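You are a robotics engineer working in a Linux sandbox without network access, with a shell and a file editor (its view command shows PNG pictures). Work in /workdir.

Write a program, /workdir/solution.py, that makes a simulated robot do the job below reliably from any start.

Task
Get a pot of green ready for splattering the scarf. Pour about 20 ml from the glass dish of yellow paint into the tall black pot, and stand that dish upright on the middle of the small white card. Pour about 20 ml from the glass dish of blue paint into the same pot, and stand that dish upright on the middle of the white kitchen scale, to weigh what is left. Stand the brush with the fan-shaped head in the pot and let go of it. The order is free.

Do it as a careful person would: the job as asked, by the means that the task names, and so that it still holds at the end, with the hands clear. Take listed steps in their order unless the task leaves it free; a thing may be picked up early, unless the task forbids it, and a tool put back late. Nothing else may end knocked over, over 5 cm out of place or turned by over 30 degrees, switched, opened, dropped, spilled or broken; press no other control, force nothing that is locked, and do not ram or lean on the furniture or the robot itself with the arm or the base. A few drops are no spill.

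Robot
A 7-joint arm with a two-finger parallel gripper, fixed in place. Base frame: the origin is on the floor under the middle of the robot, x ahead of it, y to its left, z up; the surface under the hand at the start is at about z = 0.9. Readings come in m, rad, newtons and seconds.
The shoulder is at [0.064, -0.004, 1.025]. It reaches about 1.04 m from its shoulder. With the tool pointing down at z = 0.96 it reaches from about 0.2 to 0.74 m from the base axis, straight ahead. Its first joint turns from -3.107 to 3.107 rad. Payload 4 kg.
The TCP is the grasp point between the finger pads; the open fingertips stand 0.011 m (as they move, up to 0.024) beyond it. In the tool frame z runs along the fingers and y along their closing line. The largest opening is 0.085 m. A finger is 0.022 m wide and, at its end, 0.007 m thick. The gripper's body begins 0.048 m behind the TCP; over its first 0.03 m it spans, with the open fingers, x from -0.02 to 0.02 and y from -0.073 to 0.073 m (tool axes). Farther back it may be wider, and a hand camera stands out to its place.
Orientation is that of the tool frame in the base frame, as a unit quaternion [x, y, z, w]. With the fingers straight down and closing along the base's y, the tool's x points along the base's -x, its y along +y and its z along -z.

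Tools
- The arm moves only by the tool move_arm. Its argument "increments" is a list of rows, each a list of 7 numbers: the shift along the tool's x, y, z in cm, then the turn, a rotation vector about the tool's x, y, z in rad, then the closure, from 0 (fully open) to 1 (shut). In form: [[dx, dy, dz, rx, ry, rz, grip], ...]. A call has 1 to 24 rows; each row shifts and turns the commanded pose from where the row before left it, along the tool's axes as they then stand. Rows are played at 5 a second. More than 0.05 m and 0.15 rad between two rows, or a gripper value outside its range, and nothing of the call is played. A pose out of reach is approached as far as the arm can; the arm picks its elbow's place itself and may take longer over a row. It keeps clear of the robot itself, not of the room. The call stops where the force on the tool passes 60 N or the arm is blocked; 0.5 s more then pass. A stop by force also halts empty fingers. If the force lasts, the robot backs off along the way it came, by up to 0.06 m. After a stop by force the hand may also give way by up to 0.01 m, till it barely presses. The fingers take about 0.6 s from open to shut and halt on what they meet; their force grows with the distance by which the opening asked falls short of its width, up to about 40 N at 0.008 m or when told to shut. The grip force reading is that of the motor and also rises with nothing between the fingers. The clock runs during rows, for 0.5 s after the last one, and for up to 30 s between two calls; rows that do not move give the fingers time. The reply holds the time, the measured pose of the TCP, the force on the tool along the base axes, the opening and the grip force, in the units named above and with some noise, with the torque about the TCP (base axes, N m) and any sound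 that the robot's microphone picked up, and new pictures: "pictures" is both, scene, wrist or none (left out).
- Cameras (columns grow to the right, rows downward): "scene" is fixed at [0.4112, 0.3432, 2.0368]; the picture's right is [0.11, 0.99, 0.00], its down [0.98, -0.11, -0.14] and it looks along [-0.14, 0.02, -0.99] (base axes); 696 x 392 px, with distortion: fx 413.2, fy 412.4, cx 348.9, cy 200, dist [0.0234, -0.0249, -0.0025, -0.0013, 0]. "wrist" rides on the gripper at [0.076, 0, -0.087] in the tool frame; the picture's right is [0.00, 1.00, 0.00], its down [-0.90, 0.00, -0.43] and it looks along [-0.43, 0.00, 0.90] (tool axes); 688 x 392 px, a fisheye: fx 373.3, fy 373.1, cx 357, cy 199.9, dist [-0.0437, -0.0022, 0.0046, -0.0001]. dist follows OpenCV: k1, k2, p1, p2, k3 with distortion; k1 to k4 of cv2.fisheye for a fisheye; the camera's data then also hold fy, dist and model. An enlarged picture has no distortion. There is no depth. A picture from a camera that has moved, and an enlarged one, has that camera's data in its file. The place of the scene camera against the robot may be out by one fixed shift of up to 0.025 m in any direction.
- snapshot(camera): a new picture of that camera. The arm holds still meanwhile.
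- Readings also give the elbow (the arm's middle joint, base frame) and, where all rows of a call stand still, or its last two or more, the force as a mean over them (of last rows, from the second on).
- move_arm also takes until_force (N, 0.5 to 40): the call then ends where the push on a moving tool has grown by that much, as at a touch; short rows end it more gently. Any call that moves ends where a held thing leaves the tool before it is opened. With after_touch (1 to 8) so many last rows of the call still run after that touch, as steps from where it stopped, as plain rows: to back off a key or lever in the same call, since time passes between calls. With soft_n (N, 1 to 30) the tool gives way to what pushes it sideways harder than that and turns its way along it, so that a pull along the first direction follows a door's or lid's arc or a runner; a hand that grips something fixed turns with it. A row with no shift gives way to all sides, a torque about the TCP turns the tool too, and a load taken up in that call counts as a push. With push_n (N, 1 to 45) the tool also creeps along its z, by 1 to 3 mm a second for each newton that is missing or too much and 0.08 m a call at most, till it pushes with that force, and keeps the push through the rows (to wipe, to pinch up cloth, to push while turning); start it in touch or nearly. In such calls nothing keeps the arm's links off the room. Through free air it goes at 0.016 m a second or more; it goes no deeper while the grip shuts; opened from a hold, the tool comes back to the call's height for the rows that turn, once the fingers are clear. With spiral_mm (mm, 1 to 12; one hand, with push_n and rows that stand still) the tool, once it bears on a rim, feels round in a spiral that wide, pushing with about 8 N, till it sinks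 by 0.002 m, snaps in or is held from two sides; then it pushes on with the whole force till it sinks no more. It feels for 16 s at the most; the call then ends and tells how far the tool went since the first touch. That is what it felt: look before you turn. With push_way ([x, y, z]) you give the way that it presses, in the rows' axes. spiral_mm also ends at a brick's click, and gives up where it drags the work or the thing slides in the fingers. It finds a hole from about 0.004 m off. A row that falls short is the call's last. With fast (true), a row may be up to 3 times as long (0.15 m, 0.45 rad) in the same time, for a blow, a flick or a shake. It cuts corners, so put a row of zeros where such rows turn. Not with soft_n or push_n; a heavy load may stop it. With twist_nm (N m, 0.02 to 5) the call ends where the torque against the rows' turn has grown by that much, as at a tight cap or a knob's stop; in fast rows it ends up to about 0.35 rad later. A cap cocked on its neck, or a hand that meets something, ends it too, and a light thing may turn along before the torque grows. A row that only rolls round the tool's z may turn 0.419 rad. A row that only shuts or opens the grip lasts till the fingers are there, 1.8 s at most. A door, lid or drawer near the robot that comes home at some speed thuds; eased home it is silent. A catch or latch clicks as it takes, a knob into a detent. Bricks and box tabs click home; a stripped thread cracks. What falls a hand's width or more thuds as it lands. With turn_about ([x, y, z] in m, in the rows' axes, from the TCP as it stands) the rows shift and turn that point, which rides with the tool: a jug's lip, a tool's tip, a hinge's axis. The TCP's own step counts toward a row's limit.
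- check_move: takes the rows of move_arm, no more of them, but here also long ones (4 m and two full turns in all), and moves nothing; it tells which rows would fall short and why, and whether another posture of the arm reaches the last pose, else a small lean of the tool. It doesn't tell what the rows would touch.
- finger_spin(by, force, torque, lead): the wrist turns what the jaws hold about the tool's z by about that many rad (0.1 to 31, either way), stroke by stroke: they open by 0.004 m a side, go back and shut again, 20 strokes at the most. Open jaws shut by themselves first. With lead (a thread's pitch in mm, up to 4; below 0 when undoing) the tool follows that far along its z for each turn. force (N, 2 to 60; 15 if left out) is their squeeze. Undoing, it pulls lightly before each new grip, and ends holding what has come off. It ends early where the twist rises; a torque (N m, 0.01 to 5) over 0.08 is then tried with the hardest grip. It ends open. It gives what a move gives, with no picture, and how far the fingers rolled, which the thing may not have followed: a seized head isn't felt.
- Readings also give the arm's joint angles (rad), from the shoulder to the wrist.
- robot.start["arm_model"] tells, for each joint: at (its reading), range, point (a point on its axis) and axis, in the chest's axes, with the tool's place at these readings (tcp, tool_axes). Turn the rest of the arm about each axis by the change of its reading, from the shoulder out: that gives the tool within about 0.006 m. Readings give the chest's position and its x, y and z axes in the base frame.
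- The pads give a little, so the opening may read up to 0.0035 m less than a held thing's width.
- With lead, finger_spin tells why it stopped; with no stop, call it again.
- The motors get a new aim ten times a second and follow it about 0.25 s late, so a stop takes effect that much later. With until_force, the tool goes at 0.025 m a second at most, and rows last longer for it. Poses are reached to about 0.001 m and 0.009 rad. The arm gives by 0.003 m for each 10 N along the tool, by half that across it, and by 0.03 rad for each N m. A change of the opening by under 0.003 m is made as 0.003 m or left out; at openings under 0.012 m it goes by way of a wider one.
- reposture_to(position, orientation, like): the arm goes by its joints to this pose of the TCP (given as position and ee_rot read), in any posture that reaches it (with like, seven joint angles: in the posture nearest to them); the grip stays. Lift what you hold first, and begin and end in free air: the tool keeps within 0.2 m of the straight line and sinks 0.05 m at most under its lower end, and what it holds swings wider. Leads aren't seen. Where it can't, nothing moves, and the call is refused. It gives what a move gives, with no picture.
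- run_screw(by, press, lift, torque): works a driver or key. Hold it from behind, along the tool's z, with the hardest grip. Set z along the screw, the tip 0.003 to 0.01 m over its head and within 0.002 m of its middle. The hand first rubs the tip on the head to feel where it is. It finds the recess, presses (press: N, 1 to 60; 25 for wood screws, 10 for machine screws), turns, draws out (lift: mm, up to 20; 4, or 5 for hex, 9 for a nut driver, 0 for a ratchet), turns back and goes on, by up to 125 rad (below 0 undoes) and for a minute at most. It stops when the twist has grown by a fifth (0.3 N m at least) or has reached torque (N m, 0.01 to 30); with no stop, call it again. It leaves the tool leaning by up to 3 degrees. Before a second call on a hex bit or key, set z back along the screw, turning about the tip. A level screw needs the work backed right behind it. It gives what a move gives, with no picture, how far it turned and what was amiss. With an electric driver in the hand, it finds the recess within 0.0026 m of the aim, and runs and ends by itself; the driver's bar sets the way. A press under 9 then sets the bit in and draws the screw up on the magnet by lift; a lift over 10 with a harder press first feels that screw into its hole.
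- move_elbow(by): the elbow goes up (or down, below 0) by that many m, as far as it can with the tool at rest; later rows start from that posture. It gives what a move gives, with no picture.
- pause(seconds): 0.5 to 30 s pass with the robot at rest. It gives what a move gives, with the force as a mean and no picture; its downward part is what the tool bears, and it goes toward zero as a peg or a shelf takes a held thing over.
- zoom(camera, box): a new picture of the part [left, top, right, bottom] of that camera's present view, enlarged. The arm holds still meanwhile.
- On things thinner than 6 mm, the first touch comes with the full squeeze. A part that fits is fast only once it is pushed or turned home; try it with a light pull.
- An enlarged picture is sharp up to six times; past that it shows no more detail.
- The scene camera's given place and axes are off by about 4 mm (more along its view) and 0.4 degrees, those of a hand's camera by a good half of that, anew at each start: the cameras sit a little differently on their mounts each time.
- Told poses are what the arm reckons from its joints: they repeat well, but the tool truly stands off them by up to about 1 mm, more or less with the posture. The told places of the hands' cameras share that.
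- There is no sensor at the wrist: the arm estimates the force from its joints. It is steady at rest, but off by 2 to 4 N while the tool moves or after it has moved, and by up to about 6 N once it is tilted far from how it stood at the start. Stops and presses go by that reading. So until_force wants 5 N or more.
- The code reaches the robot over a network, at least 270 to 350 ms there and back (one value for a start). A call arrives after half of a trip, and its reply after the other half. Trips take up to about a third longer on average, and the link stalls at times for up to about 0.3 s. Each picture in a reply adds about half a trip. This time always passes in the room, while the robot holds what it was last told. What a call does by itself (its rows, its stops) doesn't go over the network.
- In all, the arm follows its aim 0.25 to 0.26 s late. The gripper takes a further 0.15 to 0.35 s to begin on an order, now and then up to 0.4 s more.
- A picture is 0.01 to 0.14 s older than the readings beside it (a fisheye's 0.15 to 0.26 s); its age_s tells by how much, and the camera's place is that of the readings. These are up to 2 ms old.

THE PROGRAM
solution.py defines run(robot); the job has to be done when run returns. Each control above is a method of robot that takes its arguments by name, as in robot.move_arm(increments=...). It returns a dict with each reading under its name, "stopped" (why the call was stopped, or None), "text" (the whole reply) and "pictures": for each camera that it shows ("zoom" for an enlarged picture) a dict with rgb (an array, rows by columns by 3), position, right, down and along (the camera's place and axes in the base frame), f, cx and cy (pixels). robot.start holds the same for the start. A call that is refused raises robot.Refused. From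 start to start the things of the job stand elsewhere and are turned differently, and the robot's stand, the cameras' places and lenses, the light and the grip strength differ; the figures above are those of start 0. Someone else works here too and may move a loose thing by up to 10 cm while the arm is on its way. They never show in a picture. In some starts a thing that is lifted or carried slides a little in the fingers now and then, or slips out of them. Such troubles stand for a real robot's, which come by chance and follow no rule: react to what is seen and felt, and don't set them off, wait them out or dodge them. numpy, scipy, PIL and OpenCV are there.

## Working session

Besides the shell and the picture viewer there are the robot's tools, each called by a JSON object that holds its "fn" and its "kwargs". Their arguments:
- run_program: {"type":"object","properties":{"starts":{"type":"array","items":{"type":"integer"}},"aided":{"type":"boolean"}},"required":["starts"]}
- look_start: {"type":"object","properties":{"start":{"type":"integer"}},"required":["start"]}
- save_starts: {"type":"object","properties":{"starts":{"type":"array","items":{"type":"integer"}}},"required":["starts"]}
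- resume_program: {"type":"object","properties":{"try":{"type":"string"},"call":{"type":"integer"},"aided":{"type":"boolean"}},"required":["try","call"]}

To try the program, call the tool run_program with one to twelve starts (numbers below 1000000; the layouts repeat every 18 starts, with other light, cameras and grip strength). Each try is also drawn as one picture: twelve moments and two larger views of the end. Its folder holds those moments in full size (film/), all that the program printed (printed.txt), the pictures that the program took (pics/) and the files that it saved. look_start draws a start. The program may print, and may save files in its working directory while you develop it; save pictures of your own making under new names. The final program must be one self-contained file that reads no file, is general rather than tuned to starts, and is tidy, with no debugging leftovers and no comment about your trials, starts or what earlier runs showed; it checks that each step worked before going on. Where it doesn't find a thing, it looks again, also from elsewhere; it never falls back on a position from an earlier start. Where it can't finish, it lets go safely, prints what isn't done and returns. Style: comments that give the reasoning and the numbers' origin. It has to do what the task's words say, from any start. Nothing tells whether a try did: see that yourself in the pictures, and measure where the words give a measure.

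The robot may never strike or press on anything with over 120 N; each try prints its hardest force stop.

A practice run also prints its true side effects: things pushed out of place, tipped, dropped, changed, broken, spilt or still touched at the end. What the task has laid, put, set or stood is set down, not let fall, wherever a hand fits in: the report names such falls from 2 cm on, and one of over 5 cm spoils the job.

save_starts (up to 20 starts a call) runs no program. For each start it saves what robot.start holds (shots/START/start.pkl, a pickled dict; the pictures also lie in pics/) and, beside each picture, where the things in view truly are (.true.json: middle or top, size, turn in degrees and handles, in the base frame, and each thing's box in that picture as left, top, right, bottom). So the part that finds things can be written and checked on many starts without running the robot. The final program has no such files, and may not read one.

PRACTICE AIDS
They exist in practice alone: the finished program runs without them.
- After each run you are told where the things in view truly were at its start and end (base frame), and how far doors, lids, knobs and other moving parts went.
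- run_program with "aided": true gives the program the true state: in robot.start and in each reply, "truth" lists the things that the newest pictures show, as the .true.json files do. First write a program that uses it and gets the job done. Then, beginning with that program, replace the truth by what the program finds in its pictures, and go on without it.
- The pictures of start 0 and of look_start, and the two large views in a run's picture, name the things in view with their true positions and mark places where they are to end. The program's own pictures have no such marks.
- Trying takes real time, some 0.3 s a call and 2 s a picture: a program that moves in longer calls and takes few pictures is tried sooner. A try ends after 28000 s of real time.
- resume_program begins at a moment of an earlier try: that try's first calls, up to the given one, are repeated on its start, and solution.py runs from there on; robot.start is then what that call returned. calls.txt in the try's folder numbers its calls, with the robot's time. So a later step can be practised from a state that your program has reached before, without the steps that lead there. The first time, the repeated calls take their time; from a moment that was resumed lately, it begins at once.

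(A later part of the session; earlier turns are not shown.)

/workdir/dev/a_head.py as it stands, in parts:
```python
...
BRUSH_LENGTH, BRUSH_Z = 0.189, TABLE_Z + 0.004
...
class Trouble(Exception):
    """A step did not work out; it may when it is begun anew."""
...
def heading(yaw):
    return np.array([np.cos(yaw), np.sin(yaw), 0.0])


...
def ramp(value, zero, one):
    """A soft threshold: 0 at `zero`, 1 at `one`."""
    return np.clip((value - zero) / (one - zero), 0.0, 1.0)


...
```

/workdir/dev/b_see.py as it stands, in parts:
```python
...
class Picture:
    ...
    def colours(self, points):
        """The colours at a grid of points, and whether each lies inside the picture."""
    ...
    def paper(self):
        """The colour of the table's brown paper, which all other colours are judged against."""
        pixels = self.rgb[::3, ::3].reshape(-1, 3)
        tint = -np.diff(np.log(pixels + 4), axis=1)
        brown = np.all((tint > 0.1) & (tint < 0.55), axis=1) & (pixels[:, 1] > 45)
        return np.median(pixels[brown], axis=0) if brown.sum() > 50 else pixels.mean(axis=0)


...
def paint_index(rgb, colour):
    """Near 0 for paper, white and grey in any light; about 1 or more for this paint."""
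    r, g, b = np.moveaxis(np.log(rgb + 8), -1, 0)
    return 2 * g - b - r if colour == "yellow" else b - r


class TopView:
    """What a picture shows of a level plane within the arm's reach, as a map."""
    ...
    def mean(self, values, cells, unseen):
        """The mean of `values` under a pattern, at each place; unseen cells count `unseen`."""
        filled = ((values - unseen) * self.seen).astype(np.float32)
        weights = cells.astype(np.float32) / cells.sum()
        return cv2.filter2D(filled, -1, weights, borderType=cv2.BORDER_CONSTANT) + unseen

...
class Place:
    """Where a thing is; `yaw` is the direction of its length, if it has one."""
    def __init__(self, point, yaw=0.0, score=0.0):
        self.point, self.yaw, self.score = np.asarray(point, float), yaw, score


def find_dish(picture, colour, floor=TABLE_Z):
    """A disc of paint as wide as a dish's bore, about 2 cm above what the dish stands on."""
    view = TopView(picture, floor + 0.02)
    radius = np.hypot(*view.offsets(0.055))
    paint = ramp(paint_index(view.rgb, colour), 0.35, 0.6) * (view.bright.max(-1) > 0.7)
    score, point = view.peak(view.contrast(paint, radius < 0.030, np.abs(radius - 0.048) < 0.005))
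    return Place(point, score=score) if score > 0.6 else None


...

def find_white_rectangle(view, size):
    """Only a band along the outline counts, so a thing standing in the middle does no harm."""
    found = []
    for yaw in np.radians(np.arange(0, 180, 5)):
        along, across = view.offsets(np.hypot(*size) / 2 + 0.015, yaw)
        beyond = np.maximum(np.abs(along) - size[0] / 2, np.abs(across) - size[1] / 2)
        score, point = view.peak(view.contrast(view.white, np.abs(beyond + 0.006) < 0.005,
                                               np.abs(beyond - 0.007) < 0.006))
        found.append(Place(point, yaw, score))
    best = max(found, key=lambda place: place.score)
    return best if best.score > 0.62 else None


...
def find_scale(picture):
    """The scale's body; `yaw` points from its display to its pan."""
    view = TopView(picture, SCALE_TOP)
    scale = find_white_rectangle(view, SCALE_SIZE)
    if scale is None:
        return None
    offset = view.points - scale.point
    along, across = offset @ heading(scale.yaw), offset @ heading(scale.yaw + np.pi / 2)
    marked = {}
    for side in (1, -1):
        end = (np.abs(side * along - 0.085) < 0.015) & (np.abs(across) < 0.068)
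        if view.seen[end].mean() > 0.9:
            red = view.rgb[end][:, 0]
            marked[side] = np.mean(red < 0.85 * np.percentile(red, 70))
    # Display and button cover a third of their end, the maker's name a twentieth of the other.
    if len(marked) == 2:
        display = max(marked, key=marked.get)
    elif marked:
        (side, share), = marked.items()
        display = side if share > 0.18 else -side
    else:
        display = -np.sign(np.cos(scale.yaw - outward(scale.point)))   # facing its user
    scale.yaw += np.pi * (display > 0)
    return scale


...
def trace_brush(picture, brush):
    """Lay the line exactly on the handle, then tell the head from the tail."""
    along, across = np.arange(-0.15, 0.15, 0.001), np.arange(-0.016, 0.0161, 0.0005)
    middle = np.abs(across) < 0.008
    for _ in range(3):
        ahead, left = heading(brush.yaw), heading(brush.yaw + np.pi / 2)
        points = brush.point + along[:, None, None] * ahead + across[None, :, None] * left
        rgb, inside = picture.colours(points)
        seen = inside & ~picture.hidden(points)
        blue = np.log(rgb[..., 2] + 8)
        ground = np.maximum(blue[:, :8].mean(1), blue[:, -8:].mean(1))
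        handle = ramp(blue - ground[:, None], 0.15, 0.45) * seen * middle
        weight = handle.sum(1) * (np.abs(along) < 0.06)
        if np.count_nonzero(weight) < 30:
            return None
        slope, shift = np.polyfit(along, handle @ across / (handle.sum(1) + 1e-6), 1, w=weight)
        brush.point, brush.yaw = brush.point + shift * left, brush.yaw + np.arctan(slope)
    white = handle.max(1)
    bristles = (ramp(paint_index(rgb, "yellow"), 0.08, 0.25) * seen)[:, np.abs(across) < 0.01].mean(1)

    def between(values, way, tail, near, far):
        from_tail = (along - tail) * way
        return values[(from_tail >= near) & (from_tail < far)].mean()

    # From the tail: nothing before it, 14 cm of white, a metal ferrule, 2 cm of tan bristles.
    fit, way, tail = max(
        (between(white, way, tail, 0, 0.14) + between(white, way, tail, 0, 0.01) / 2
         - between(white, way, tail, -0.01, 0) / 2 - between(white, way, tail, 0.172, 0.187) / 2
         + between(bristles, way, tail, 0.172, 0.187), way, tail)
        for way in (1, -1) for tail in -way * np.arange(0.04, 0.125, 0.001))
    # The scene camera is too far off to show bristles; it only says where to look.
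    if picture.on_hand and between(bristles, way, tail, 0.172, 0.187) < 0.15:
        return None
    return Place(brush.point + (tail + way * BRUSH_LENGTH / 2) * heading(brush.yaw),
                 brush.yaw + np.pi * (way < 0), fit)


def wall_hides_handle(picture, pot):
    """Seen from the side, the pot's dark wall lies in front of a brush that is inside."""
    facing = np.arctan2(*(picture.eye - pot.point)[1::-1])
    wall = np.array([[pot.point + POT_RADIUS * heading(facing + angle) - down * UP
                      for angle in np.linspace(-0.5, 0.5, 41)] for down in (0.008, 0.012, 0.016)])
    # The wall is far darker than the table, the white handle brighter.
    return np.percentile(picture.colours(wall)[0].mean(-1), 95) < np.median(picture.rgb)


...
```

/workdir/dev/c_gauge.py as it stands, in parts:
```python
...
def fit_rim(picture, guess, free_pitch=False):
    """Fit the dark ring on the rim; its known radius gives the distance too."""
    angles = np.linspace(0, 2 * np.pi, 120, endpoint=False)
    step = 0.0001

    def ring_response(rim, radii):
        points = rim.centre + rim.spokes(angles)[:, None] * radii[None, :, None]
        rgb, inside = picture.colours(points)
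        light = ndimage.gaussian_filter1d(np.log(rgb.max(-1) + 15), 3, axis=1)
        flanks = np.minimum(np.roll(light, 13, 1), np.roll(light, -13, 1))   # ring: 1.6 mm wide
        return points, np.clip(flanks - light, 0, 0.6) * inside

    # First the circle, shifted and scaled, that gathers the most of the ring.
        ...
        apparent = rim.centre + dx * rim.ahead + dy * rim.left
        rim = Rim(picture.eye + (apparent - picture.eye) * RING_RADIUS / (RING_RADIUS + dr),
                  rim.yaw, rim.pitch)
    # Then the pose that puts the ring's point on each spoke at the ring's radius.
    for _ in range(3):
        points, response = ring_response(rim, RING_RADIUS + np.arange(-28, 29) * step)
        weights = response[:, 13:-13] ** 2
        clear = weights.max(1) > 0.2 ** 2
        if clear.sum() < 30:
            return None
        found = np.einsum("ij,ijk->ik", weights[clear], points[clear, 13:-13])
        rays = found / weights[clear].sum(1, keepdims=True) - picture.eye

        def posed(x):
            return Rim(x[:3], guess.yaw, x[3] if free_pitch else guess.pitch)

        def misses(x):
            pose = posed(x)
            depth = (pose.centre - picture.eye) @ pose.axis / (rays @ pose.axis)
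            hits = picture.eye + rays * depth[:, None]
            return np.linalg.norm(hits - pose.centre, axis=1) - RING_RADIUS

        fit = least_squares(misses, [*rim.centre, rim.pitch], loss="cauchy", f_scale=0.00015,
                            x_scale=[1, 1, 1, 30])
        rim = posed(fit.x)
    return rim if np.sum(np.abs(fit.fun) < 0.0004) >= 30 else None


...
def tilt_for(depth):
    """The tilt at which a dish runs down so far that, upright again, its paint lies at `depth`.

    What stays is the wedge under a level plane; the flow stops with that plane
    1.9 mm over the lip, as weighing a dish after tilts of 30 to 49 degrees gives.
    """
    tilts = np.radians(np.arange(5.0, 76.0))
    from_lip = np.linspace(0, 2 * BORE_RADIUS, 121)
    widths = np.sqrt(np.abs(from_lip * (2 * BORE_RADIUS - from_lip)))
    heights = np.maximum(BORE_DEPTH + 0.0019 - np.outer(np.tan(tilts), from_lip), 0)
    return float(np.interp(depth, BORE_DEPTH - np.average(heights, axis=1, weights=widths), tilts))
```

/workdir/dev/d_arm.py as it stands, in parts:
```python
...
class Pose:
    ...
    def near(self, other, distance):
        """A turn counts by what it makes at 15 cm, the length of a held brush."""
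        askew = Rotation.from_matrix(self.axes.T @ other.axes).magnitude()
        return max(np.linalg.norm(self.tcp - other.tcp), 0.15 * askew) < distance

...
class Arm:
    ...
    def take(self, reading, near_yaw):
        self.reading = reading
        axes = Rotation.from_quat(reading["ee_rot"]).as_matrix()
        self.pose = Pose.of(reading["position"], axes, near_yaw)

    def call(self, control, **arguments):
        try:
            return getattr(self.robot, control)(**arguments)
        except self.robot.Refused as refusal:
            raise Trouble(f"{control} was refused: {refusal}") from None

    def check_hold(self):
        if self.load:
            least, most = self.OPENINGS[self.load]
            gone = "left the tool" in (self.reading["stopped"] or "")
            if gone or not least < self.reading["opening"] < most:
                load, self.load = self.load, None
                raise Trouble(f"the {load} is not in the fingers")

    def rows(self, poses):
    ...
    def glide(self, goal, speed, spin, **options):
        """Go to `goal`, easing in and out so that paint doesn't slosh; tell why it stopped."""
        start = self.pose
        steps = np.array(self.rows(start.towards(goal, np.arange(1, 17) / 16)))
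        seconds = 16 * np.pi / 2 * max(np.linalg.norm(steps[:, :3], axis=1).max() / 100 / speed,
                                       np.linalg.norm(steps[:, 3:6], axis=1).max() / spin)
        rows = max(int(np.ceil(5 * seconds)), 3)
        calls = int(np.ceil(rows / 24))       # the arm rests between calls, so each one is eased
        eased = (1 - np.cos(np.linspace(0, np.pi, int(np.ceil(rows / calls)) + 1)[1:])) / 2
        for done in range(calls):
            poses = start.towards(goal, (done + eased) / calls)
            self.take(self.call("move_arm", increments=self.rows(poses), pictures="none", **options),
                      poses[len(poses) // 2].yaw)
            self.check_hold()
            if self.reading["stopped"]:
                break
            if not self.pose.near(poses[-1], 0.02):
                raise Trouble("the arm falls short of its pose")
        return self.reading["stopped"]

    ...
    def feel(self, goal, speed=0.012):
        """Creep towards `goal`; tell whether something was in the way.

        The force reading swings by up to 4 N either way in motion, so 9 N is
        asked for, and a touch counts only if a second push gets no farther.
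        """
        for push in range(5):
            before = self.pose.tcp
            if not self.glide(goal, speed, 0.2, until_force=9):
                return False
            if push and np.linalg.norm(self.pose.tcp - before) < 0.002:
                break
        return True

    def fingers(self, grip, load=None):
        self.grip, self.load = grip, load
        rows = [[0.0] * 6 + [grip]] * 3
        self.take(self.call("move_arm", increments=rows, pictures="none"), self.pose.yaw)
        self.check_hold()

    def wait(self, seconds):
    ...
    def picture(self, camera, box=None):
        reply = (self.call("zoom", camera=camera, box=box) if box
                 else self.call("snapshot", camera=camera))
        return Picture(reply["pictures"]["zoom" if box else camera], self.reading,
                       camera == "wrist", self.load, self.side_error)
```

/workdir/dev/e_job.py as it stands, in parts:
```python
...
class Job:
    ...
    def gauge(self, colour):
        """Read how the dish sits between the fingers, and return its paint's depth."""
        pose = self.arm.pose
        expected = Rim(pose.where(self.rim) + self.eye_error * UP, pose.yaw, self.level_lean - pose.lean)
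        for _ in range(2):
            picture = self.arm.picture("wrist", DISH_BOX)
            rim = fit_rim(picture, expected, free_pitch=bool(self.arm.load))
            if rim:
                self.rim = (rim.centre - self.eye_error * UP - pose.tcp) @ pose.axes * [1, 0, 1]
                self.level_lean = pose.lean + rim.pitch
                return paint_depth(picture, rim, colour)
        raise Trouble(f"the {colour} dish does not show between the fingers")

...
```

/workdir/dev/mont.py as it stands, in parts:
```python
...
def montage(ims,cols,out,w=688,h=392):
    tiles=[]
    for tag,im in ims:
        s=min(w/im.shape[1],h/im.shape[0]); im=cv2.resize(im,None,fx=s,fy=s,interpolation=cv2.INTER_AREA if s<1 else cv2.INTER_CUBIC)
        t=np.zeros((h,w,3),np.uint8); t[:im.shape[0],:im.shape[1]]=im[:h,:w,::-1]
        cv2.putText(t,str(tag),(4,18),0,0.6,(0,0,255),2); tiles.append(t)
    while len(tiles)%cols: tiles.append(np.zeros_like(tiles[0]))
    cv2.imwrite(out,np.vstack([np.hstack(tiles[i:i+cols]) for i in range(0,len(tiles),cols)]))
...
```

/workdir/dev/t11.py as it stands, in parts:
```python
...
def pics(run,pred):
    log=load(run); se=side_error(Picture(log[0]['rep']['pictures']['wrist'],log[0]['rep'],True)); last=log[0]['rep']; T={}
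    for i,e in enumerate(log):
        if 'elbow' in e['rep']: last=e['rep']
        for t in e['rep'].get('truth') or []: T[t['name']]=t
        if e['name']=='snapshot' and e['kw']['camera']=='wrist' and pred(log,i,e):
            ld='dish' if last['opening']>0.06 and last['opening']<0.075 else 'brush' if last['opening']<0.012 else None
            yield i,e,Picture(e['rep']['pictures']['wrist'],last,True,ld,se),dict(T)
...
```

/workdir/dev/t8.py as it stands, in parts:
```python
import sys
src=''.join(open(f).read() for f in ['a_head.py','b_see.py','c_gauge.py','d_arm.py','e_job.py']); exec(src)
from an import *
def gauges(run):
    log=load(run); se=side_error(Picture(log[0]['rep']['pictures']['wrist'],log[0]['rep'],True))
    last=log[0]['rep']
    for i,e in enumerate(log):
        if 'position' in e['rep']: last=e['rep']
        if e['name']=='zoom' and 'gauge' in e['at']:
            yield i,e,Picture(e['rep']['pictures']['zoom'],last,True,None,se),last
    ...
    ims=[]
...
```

View /workdir/m.png

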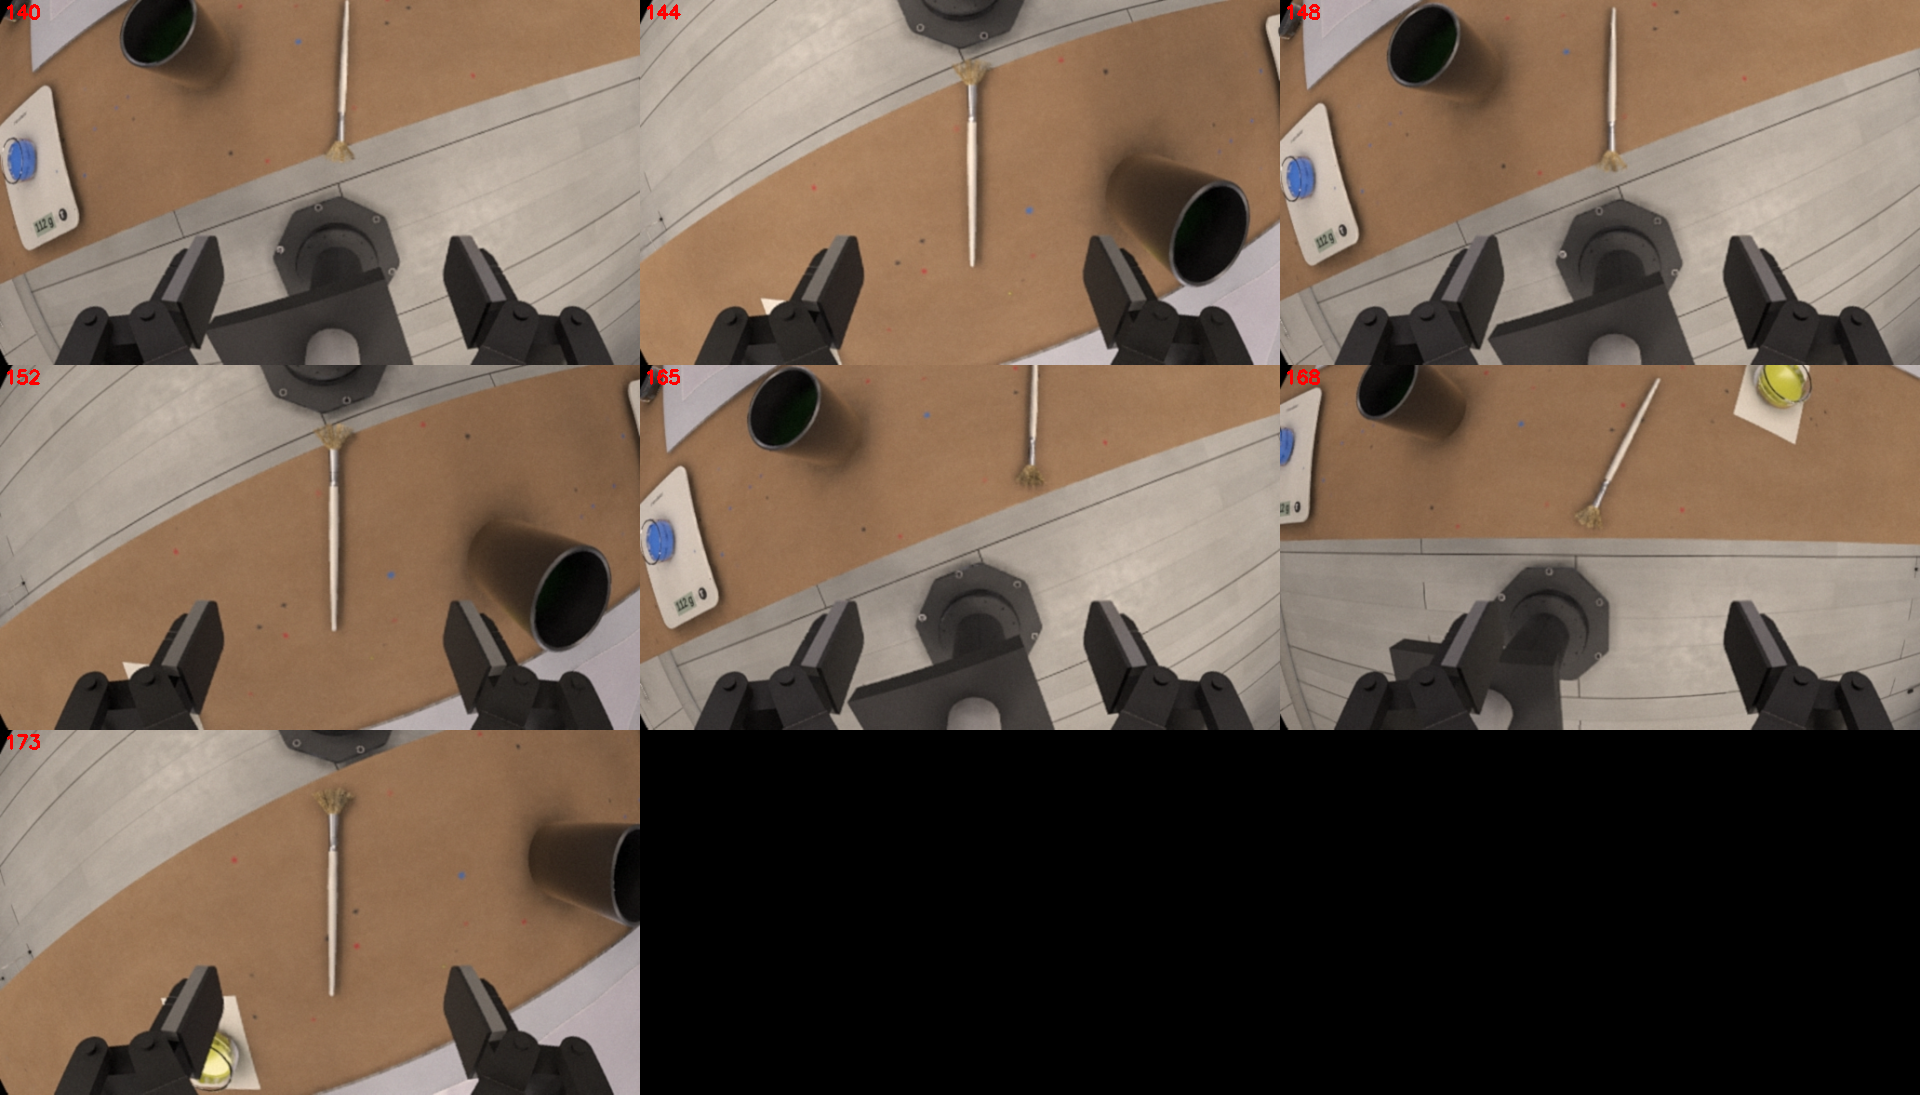

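```bash
cd /workdir/dev; cat > t12.py <<'E'
from t11 import *
for d in sorted(glob.glob('/workdir/runs/00[6-9]*')):
    run=d.split('/')[-1]
    for i,e,p,T in pics(run,lambda log,i,e:'pick_brush' in e['at'] and '_f:' not in e['at']):
        t=T['fan brush']
        if i>0:
            yaw=np.radians(t.get('yaw',t.get('turn',t.get('turned',0))))
            c=np.array(t['centre']); 
            along,across=np.arange(0.172,0.187,0.001)-BRUSH_LENGTH/2,np.arange(-0.01,0.0101,0.0005)
            out=[]
            for w in (1,-1):
                pts=c+w*along[:,None,None]*heading(yaw)+across[None,:,None]*heading(yaw+np.pi/2)
                rgb,ins=p.colours(pts); idx=paint_index(rgb,'yellow'); pi=paint_index(p.paper(),'yellow')
                out.append('old %.2f rel %.2f'%(ramp(idx,0.08,0.25).mean(),ramp(idx-pi,0.05,0.2).mean()))
            print(run,i,'paper %.2f'%pi,p.paper(),out,ins.mean())
print(t)
E
python3 t12.py
```

```text
006_start0 79 paper 0.04 [125. 104.  83.] ['old 0.43 rel 0.45', 'old 0.00 rel 0.00'] 1.0
006_start0 82 paper 0.04 [129. 108.  86.] ['old 0.34 rel 0.30', 'old 0.00 rel 0.00'] 1.0
007_start1 96 paper 0.02 [146. 120.  96.] ['old 0.33 rel 0.41', 'old 0.00 rel 0.00'] 1.0
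007_start1 98 paper 0.03 [149. 123.  98.] ['old 0.35 rel 0.40', 'old 0.00 rel 0.00'] 1.0
007_start1 101 paper 0.02 [153. 126. 101.] ['old 0.40 rel 0.50', 'old 0.00 rel 0.00'] 1.0
007_start2 101 paper 0.04 [170. 135. 102.] ['old 0.26 rel 0.22', 'old 0.00 rel 0.00'] 1.0
007_start2 105 paper 0.04 [166. 131.  99.] ['old 0.29 rel 0.28', 'old 0.00 rel 0.00'] 1.0
007_start3 96 paper 0.03 [149. 129. 108.] ['old 0.32 rel 0.36', 'old 0.00 rel 0.00'] 1.0
007_start3 99 paper 0.03 [144. 125. 105.] ['old 0.28 rel 0.32', 'old 0.00 rel 0.00'] 1.0
007_start4 87 paper 0.04 [133. 109.  85.] ['old 0.34 rel 0.30', 'old 0.00 rel 0.00'] 1.0
007_start4 90 paper 0.04 [125. 102.  79.] ['old 0.46 rel 0.42', 'old 0.00 rel 0.00'] 1.0
008_start2 79 paper 0.03 [163. 129.  98.] ['old 0.18 rel 0.18', 'old 0.00 rel 0.00'] 1.0
008_start2 83 paper 0.04 [174. 138. 104.] ['old 0.30 rel 0.26', 'old 0.00 rel 0.00'] 1.0
008_start4 108 paper 0.04 [139. 114.  89.] ['old 0.39 rel 0.36', 'old 0.00 rel 0.00'] 1.0
008_start4 111 paper 0.04 [128. 104.  81.] ['old 0.44 rel 0.46', 'old 0.00 rel 0.00'] 1.0
008_start5 95 paper 0.05 [153. 128. 101.] ['old 0.34 rel 0.25', 'old 0.00 rel 0.00'] 1.0
008_start5 98 paper 0.06 [157. 132. 104.] ['old 0.44 rel 0.32', 'old 0.00 rel 0.00'] 1.0
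008_start6 79 paper 0.06 [186. 155. 121.] ['old 0.40 rel 0.27', 'old 0.00 rel 0.00'] 1.0
008_start6 82 paper 0.05 [157. 130. 102.] ['old 0.41 rel 0.36', 'old 0.00 rel 0.00'] 1.0
008_start7 95 paper 0.03 [174. 148. 122.] ['old 0.15 rel 0.18', 'old 0.00 rel 0.00'] 1.0
008_start7 98 paper 0.02 [167. 141. 116.] ['old 0.26 rel 0.33', 'old 0.00 rel 0.00'] 1.0
008_start7 108 paper 0.03 [178. 151. 124.] ['old 0.20 rel 0.23', 'old 0.00 rel 0.00'] 1.0
008_start7 110 paper 0.04 [166. 141. 115.] ['old 0.29 rel 0.29', 'old 0.00 rel 0.00'] 1.0
008_start7 113 paper 0.02 [173. 146. 120.] ['old 0.27 rel 0.34', 'old 0.00 rel 0.00'] 1.0
008_start8 88 paper 0.11 [145. 121.  89.] ['old 0.82 rel 0.38', 'old 0.03 rel 0.00'] 1.0
008_start8 91 paper 0.10 [152. 127.  95.] ['old 0.84 rel 0.51', 'old 0.03 rel 0.00'] 1.0
008_start8 101 paper 0.10 [139. 115.  85.] ['old 0.71 rel 0.34', 'old 0.03 rel 0.00'] 1.0
008_start8 103 paper 0.10 [138. 114.  84.] ['old 0.76 rel 0.38', 'old 0.04 rel 0.00'] 1.0
008_start8 106 paper 0.10 [148. 123.  92.] ['old 0.81 rel 0.50', 'old 0.04 rel 0.00'] 1.0
009_start10 163 paper 0.06 [140. 116.  90.] ['old 0.24 rel 0.13', 'old 0.00 rel 0.00'] 1.0
009_start10 165 paper 0.06 [134. 111.  86.] ['old 0.18 rel 0.07', 'old 0.00 rel 0.00'] 1.0
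009_start10 168 paper 0.06 [144. 119.  92.] ['old 0.24 rel 0.12', 'old 0.00 rel 0.00'] 1.0
009_start10 174 paper 0.04 [139. 114.  89.] ['old 0.20 rel 0.15', 'old 0.00 rel 0.00'] 1.0
009_start10 177 paper 0.05 [141. 116.  90.] ['old 0.22 rel 0.13', 'old 0.00 rel 0.00'] 1.0
009_start11 117 paper 0.05 [137. 112.  86.] ['old 0.41 rel 0.31', 'old 0.00 rel 0.00'] 1.0
009_start11 120 paper 0.05 [136. 111.  86.] ['old 0.55 rel 0.53', 'old 0.00 rel 0.00'] 1.0
009_start12 140 paper 0.03 [147. 111.  81.] ['old 0.17 rel 0.21', 'old 0.00 rel 0.00'] 1.0
009_start12 144 paper 0.01 [159. 120.  89.] ['old 0.15 rel 0.26', 'old 0.00 rel 0.00'] 1.0
009_start12 148 paper 0.01 [148. 111.  82.] ['old 0.11 rel 0.22', 'old 0.00 rel 0.00'] 1.0
009_start12 152 paper 0.02 [143. 108.  79.] ['old 0.15 rel 0.20', 'old 0.00 rel 0.00'] 1.0
009_start12 165 paper 0.03 [151. 114.  83.] ['old 0.33 rel 0.38', 'old 0.00 rel 0.00'] 0.0
009_start12 168 paper 0.03 [146. 111.  81.] ['old 0.25 rel 0.26', 'old 0.00 rel 0.00'] 1.0
009_start12 173 paper 0.02 [147. 111.  82.] ['old 0.25 rel 0.39', 'old 0.00 rel 0.00'] 1.0
009_start9 140 paper 0.04 [169. 140. 111.] ['old 0.31 rel 0.30', 'old 0.00 rel 0.00'] 1.0
009_start9 143 paper 0.04 [158. 131. 104.] ['old 0.37 rel 0.37', 'old 0.00 rel 0.00'] 1.0
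{'name': 'fan brush', 'centre': [0.282, 0.253, 0.904], 'size': [0.189, 0.037, 0.008], 'yaw': 131.0, 'tilt': 1, 'foot_top_z': [0.899, 0.909]}
```

```bash
cd /workdir/dev; cat > t12.py <<'E'
from t11 import *
ims=[]
for d in sorted(glob.glob('/workdir/runs/00[6-9]*')):
    run=d.split('/')[-1]
    for i,e,p,T in pics(run,lambda log,i,e:'pick_brush' in e['at'] and '_f:' not in e['at']):
        t=T['fan brush']
        yaw=np.radians(t['yaw']); c=np.array(t['centre']); 
        along,across=np.arange(0.172,0.187,0.001)-BRUSH_LENGTH/2,np.arange(-0.01,0.0101,0.0005)
        out=[]
        def S(al,ac):
            return p.colours(c+al[:,None,None]*heading(yaw)+ac[None,:,None]*heading(yaw+np.pi/2))[0]
        ref=np.log(S(np.arange(0.10,0.15,0.001)-BRUSH_LENGTH/2,np.r_[-0.016:-0.012:0.0005,0.012:0.016:0.0005])+8).reshape(-1,3); ref=np.median(ref,0)
        for al in (along,-along-0.02):
            L=np.log(S(al,across)+8)-ref
            gr=L[...,1]-L[...,0]; gb=L[...,1]-L[...,2]
            out.append('gr %.3f gb %.3f sum %.3f lum %.2f sd %.3f'%(gr.mean(),gb.mean(),(gr+gb).mean(),L.mean(),L.mean(-1).std()))
        print(run,i,out)
        ims.append((run[-2:],S(np.arange(0.13,0.21,0.0005)-BRUSH_LENGTH/2,np.arange(-0.03,0.03,0.0005)).astype(np.uint8)))
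montage(ims,12,'/workdir/m.png',150,200)
E
python3 t12.py
```

```text
006_start0 79 ['gr 0.056 gb 0.063 sum 0.119 lum -0.30 sd 0.152', 'gr -0.001 gb 0.007 sum 0.006 lum -0.00 sd 0.025']
006_start0 82 ['gr 0.056 gb 0.037 sum 0.094 lum -0.20 sd 0.139', 'gr 0.010 gb -0.011 sum -0.002 lum -0.01 sd 0.109']
007_start1 96 ['gr 0.058 gb 0.052 sum 0.109 lum -0.14 sd 0.125', 'gr 0.003 gb -0.006 sum -0.004 lum -0.01 sd 0.015']
007_start1 98 ['gr 0.057 gb 0.060 sum 0.118 lum -0.10 sd 0.141', 'gr 0.005 gb -0.003 sum 0.002 lum -0.02 sd 0.020']
007_start1 101 ['gr 0.050 gb 0.075 sum 0.125 lum -0.33 sd 0.134', 'gr 0.002 gb -0.007 sum -0.004 lum -0.03 sd 0.014']
007_start2 101 ['gr 0.038 gb 0.044 sum 0.082 lum -0.17 sd 0.095', 'gr 0.001 gb 0.001 sum 0.002 lum 0.04 sd 0.025']
007_start2 105 ['gr 0.049 gb 0.045 sum 0.095 lum -0.22 sd 0.139', 'gr -0.004 gb 0.003 sum -0.001 lum -0.01 sd 0.027']
007_start3 96 ['gr 0.059 gb 0.043 sum 0.102 lum -0.15 sd 0.140', 'gr 0.009 gb -0.005 sum 0.004 lum 0.07 sd 0.017']
007_start3 99 ['gr 0.052 gb 0.051 sum 0.103 lum -0.25 sd 0.123', 'gr 0.020 gb -0.011 sum 0.008 lum 0.10 sd 0.069']
007_start4 87 ['gr 0.055 gb 0.043 sum 0.098 lum -0.08 sd 0.096', 'gr 0.010 gb -0.008 sum 0.003 lum 0.06 sd 0.073']
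007_start4 90 ['gr 0.052 gb 0.065 sum 0.117 lum -0.21 sd 0.130', 'gr 0.010 gb -0.006 sum 0.003 lum 0.09 sd 0.062']
008_start2 79 ['gr 0.045 gb 0.028 sum 0.073 lum -0.26 sd 0.128', 'gr 0.004 gb 0.002 sum 0.006 lum 0.04 sd 0.030']
008_start2 83 ['gr 0.046 gb 0.052 sum 0.099 lum -0.17 sd 0.115', 'gr -0.003 gb 0.003 sum 0.000 lum -0.01 sd 0.025']
008_start4 108 ['gr 0.057 gb 0.049 sum 0.106 lum -0.03 sd 0.107', 'gr 0.008 gb -0.007 sum 0.001 lum 0.06 sd 0.078']
008_start4 111 ['gr 0.054 gb 0.060 sum 0.114 lum -0.24 sd 0.146', 'gr 0.009 gb -0.005 sum 0.004 lum 0.10 sd 0.057']
008_start5 95 ['gr 0.032 gb 0.051 sum 0.083 lum -0.26 sd 0.111', 'gr -0.007 gb 0.007 sum 0.000 lum -0.04 sd 0.031']
008_start5 98 ['gr 0.041 gb 0.065 sum 0.106 lum -0.26 sd 0.111', 'gr -0.004 gb 0.011 sum 0.007 lum -0.06 sd 0.022']
008_start6 79 ['gr 0.033 gb 0.056 sum 0.089 lum -0.21 sd 0.137', 'gr 0.015 gb -0.011 sum 0.003 lum 0.08 sd 0.018']
008_start6 82 ['gr 0.043 gb 0.063 sum 0.106 lum -0.33 sd 0.161', 'gr 0.022 gb -0.005 sum 0.017 lum 0.14 sd 0.017']
008_start7 95 ['gr 0.057 gb 0.034 sum 0.092 lum -0.29 sd 0.133', 'gr 0.012 gb 0.007 sum 0.019 lum 0.07 sd 0.026']
008_start7 98 ['gr 0.050 gb 0.053 sum 0.103 lum -0.23 sd 0.137', 'gr 0.000 gb 0.003 sum 0.003 lum 0.02 sd 0.012']
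008_start7 108 ['gr 0.046 gb 0.037 sum 0.083 lum -0.25 sd 0.091', 'gr -0.002 gb -0.001 sum -0.002 lum 0.01 sd 0.022']
008_start7 110 ['gr 0.044 gb 0.057 sum 0.101 lum -0.27 sd 0.113', 'gr 0.000 gb -0.001 sum -0.001 lum 0.00 sd 0.022']
008_start7 113 ['gr 0.051 gb 0.049 sum 0.101 lum -0.24 sd 0.109', 'gr 0.002 gb -0.002 sum 0.000 lum -0.02 sd 0.020']
008_start8 88 ['gr 0.042 gb 0.084 sum 0.127 lum -0.15 sd 0.131', 'gr 0.017 gb -0.008 sum 0.009 lum 0.10 sd 0.011']
008_start8 91 ['gr 0.034 gb 0.097 sum 0.132 lum -0.25 sd 0.154', 'gr 0.020 gb -0.012 sum 0.008 lum 0.08 sd 0.013']
008_start8 101 ['gr 0.044 gb 0.064 sum 0.108 lum -0.14 sd 0.158', 'gr 0.009 gb 0.001 sum 0.010 lum 0.07 sd 0.012']
008_start8 103 ['gr 0.039 gb 0.074 sum 0.113 lum -0.19 sd 0.135', 'gr 0.011 gb -0.001 sum 0.010 lum 0.07 sd 0.013']
008_start8 106 ['gr 0.029 gb 0.095 sum 0.124 lum -0.41 sd 0.181', 'gr 0.010 gb -0.002 sum 0.008 lum 0.05 sd 0.015']
009_start10 163 ['gr 0.054 gb 0.018 sum 0.072 lum -0.10 sd 0.087', 'gr -0.002 gb 0.001 sum -0.001 lum -0.03 sd 0.032']
009_start10 165 ['gr 0.058 gb 0.005 sum 0.063 lum -0.25 sd 0.138', 'gr 0.001 gb 0.002 sum 0.002 lum -0.04 sd 0.029']
009_start10 168 ['gr 0.050 gb 0.013 sum 0.063 lum -0.20 sd 0.126', 'gr 0.005 gb -0.009 sum -0.004 lum 0.02 sd 0.048']
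009_start10 174 ['gr 0.049 gb 0.010 sum 0.059 lum -0.24 sd 0.145', 'gr -0.006 gb 0.001 sum -0.006 lum -0.03 sd 0.029']
009_start10 177 ['gr 0.056 gb 0.007 sum 0.063 lum -0.23 sd 0.138', 'gr 0.007 gb -0.003 sum 0.004 lum 0.01 sd 0.048']
009_start11 117 ['gr 0.056 gb 0.048 sum 0.103 lum -0.07 sd 0.093', 'gr 0.015 gb -0.014 sum 0.002 lum 0.07 sd 0.047']
009_start11 120 ['gr 0.052 gb 0.076 sum 0.128 lum -0.29 sd 0.146', 'gr 0.016 gb -0.017 sum -0.001 lum 0.12 sd 0.009']
009_start12 140 ['gr 0.112 gb -0.019 sum 0.092 lum 0.15 sd 0.086', 'gr 0.040 gb -0.040 sum 0.000 lum 0.03 sd 0.145']
009_start12 144 ['gr 0.097 gb -0.011 sum 0.086 lum 0.01 sd 0.104', 'gr 0.008 gb -0.000 sum 0.008 lum 0.01 sd 0.014']
009_start12 148 ['gr 0.111 gb -0.035 sum 0.076 lum 0.10 sd 0.107', 'gr 0.007 gb -0.002 sum 0.005 lum 0.02 sd 0.025']
009_start12 152 ['gr 0.098 gb -0.010 sum 0.089 lum 0.02 sd 0.119', 'gr 0.010 gb 0.001 sum 0.011 lum 0.01 sd 0.020']
009_start12 165 ['gr 0.050 gb 0.068 sum 0.118 lum -0.20 sd 0.109', 'gr 0.066 gb -0.078 sum -0.012 lum 0.01 sd 0.335']
009_start12 168 ['gr 0.059 gb 0.042 sum 0.101 lum -0.02 sd 0.087', 'gr -0.001 gb 0.007 sum 0.006 lum 0.01 sd 0.033']
009_start12 173 ['gr 0.065 gb 0.039 sum 0.104 lum -0.13 sd 0.117', 'gr -0.002 gb 0.009 sum 0.007 lum -0.01 sd 0.018']
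009_start9 140 ['gr 0.045 gb 0.058 sum 0.103 lum -0.06 sd 0.149', 'gr 0.010 gb -0.007 sum 0.003 lum 0.07 sd 0.025']
009_start9 143 ['gr 0.038 gb 0.082 sum 0.119 lum -0.22 sd 0.150', 'gr 0.012 gb -0.004 sum 0.009 lum 0.04 sd 0.017']
```

View /workdir/m.png

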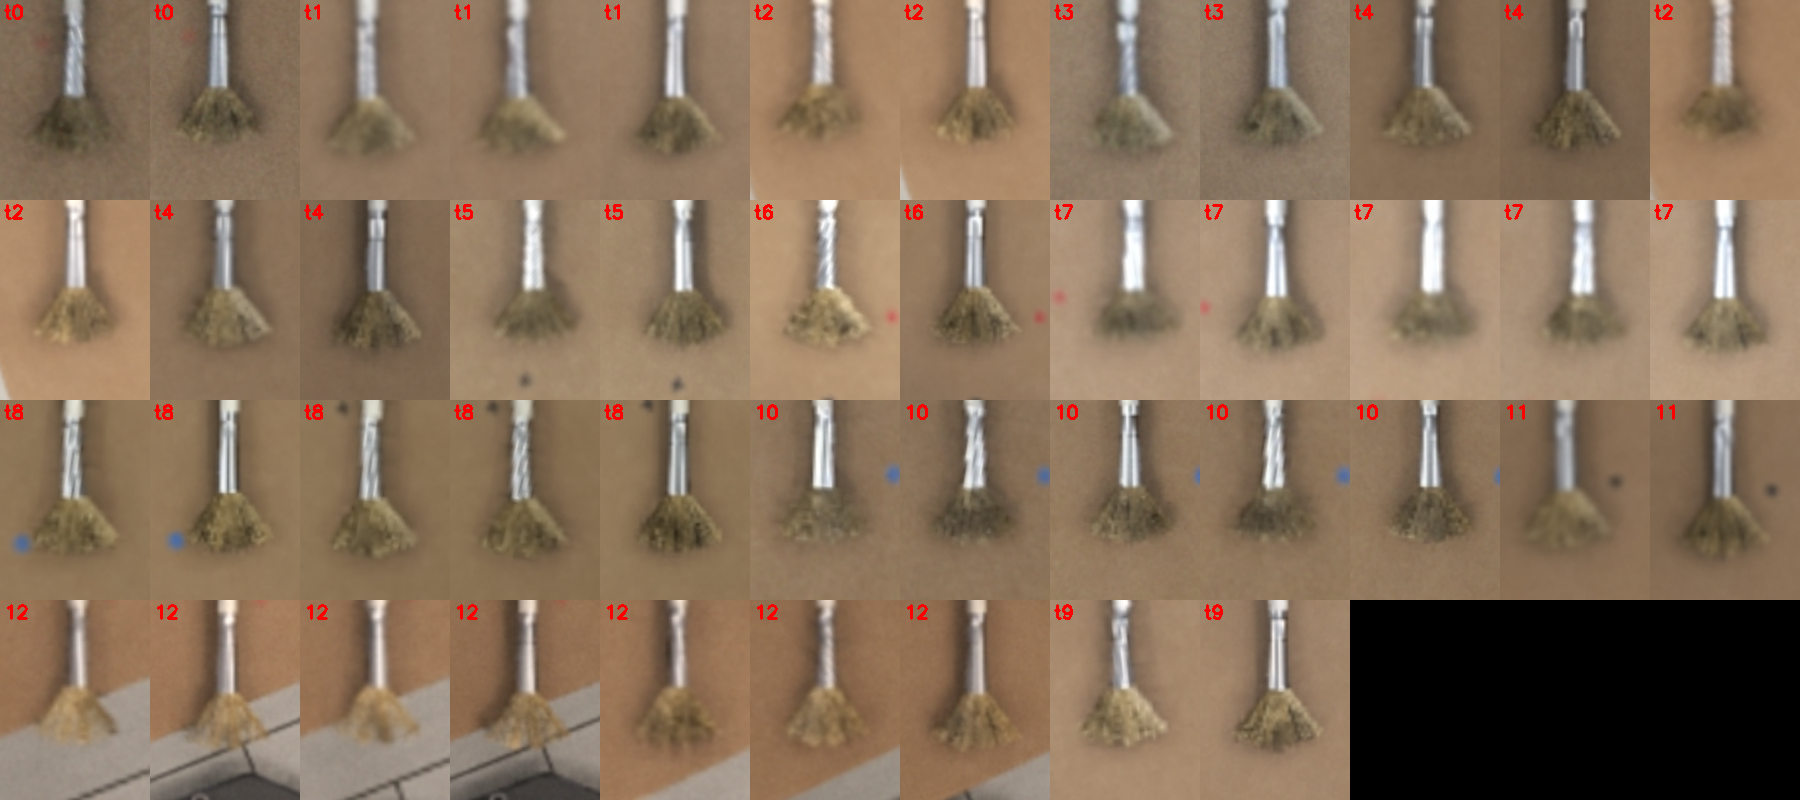

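```bash
cd /workdir/dev; cp -r ../dev /tmp/dev_bak1; python3 - <<'E'
def sub(f,a,b):
    s=open(f).read(); assert s.count(a)==1,(f,a,s.count(a)); open(f,'w').write(s.replace(a,b))
# --- seeing
sub('b_see.py','''    bristles = (ramp(paint_index(rgb, "yellow"), 0.08, 0.25) * seen)[:, np.abs(across) < 0.01].mean(1)
''','''    # Bristles are yellower than paper or floor by 0.06 to 0.13 of the paint's index.
    yellow = paint_index(rgb, "yellow") - np.median(paint_index(rgb, "yellow")[seen])
    bristles = ramp((yellow * seen)[:, np.abs(across) < 0.01].mean(1), 0.02, 0.08)
''')
sub('b_see.py','''0.172, 0.187) < 0.15:''','''0.172, 0.187) < 0.25:''')
sub('b_see.py','''def find_white_rectangle(view, size):''','''def beyond_outline(along, across, size):
    return np.maximum(np.abs(along) - size[0] / 2, np.abs(across) - size[1] / 2)


def find_white_rectangle(view, size):''')
sub('b_see.py','''        along, across = view.offsets(np.hypot(*size) / 2 + 0.015, yaw)
        beyond = np.maximum(np.abs(along) - size[0] / 2, np.abs(across) - size[1] / 2)
''','''        beyond = beyond_outline(*view.offsets(np.hypot(*size) / 2 + 0.015, yaw), size)
''')
sub('b_see.py','''    offset = view.points - scale.point
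    along, across = offset @ heading(scale.yaw), offset @ heading(scale.yaw + np.pi / 2)
''','''    along, across = scale.offsets(view.points)
''')
sub('b_see.py','''        self.point, self.yaw, self.score = np.asarray(point, float), yaw, score
''','''        self.point, self.yaw, self.score = np.asarray(point, float), yaw, score

    def offsets(self, points):
        """The distances of points from the thing's middle, along it and across it."""
        return [(points - self.point) @ heading(self.yaw + turn) for turn in (0.0, np.pi / 2)]

    def strip(self, along, across):
        """The grid of points at these distances."""
        return (self.point + along[:, None, None] * heading(self.yaw)
                + across[None, :, None] * heading(self.yaw + np.pi / 2))
''')
sub('b_see.py','''        ahead, left = heading(brush.yaw), heading(brush.yaw + np.pi / 2)
        points = brush.point + along[:, None, None] * ahead + across[None, :, None] * left
''','''        points = brush.strip(along, across)
''')
sub('b_see.py','''        brush.point, brush.yaw = brush.point + shift * left, brush.yaw + np.arctan(slope)
''','''        brush = Place(brush.point + shift * heading(brush.yaw + np.pi / 2),
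                      brush.yaw + np.arctan(slope))
''')
sub('b_see.py','''def wall_hides_handle(picture, pot):''','''def outline_in_place(picture, place, size):
    """From close above: does what shows of a white rectangle's outline lie where it lay?"""
    view = TopView(picture, place.point[2])
    beyond = beyond_outline(*place.offsets(view.points), size)
    inner, outer = (view.white[(np.abs(beyond - gap) < 0.004) & (view.seen > 0)]
                    for gap in (-0.010, 0.010))
    return min(inner.size, outer.size) == 0 or inner.mean() - outer.mean() > 0.5


def tail_in_place(picture, brush):
    """From close above: does the white handle still begin where it began?"""
    from_tail, across = np.arange(-0.02, 0.08, 0.001), np.arange(-0.011, 0.0111, 0.001)
    blue = picture.colours(brush.strip(from_tail - BRUSH_LENGTH / 2, across))[0][..., 2]
    handle = blue[:, 4:-4].max(1) > 1.3 * np.maximum(blue[:, 0], blue[:, -1])
    return handle[from_tail > 0.008].mean() > 0.8 and handle[from_tail < -0.008].mean() < 0.5


def wall_hides_handle(picture, pot):''')
# --- gauge
sub('c_gauge.py','1.9 mm over','2.2 mm over')
sub('c_gauge.py','BORE_DEPTH + 0.0019','BORE_DEPTH + 0.0022')
sub('c_gauge.py','''    """Fit the dark ring on the rim; its known radius gives the distance too."""''',
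'''    """Fit the dark ring on the rim; its known radius gives the distance too.

    Returns how many of 120 spokes bear the fit out, and the rim.
    """''')
sub('c_gauge.py','''        if clear.sum() < 30:
            return None
''','''        if clear.sum() < 30:
            return 0, guess
''')
sub('c_gauge.py','''    return rim if np.sum(np.abs(fit.fun) < 0.0004) >= 30 else None''','''    return int(np.sum(np.abs(fit.fun) < 0.0004)), rim''')
# --- arm
sub('d_arm.py','''            if self.reading["stopped"]:
                break
            if not self.pose.near(poses[-1], 0.02):
                raise Trouble("the arm falls short of its pose")
''','''            if self.reading["stopped"] or not self.pose.near(poses[-1], 0.02):
                break
''')
sub('d_arm.py','''        for _ in range(2):
            stopped = self.glide(goal, speed, spin)''','''        for _ in range(3):            # an arm that fell short may get there with its elbow elsewhere
            stopped = self.glide(goal, speed, spin)''')
sub('d_arm.py','''        for push in range(5):
            before = self.pose.tcp
            if not self.glide(goal, speed, 0.2, until_force=9):
                return False
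            if push and np.linalg.norm(self.pose.tcp - before) < 0.002:
                break
        return True
''','''        for push in range(8):
            before = self.pose
            stopped = self.glide(goal, speed, 0.2, until_force=9)
            if stopped and push and self.pose.near(before, 0.002):
                return True
            if not stopped and self.pose.near(goal, 0.004):
                return False
        raise Trouble("the arm does not get to its pose")
''')
sub('d_arm.py','''    def fingers(self, grip, load=None):
        self.grip, self.load = grip, load
        rows = [[0.0] * 6 + [grip]] * 3
        self.take(self.call("move_arm", increments=rows, pictures="none"), self.pose.yaw)
        self.check_hold()
''','''    def fingers(self, grip):
        self.grip, self.load = grip, None
        rows = [[0.0] * 6 + [grip]] * 3
        self.take(self.call("move_arm", increments=rows, pictures="none"), self.pose.yaw)

    def grasp(self, load):
        """Shut the fingers; if they hold anything but `load`, open them as they were."""
        before = self.grip
        self.fingers(1.0)
        if not self.fits(load):
            self.fingers(before)
            raise Trouble(f"the fingers missed the {load}")
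        self.load = load
''')
sub('d_arm.py','''    def check_hold(self):
        if self.load:
            least, most = self.OPENINGS[self.load]
            gone = "left the tool" in (self.reading["stopped"] or "")
            if gone or not least < self.reading["opening"] < most:
                load, self.load = self.load, None
                raise Trouble(f"the {load} is not in the fingers")
''','''    def fits(self, load):
        least, most = self.OPENINGS[load]
        return least < self.reading["opening"] < most

    def check_hold(self):
        gone = "left the tool" in (self.reading["stopped"] or "")
        if self.load and (gone or not self.fits(self.load)):
            load, self.load = self.load, None
            raise Trouble(f"the {load} has slipped out of the fingers")
''')
E
grep -n "def gauge" -A 75 e_job.py | head -5
```

```text
156:    def gauge(self, colour):
157-        """Read how the dish sits between the fingers, and return its paint's depth."""
158-        pose = self.arm.pose
159-        expected = Rim(pose.where(self.rim) + self.eye_error * UP, pose.yaw, self.level_lean - pose.lean)
160-        for _ in range(2):
```

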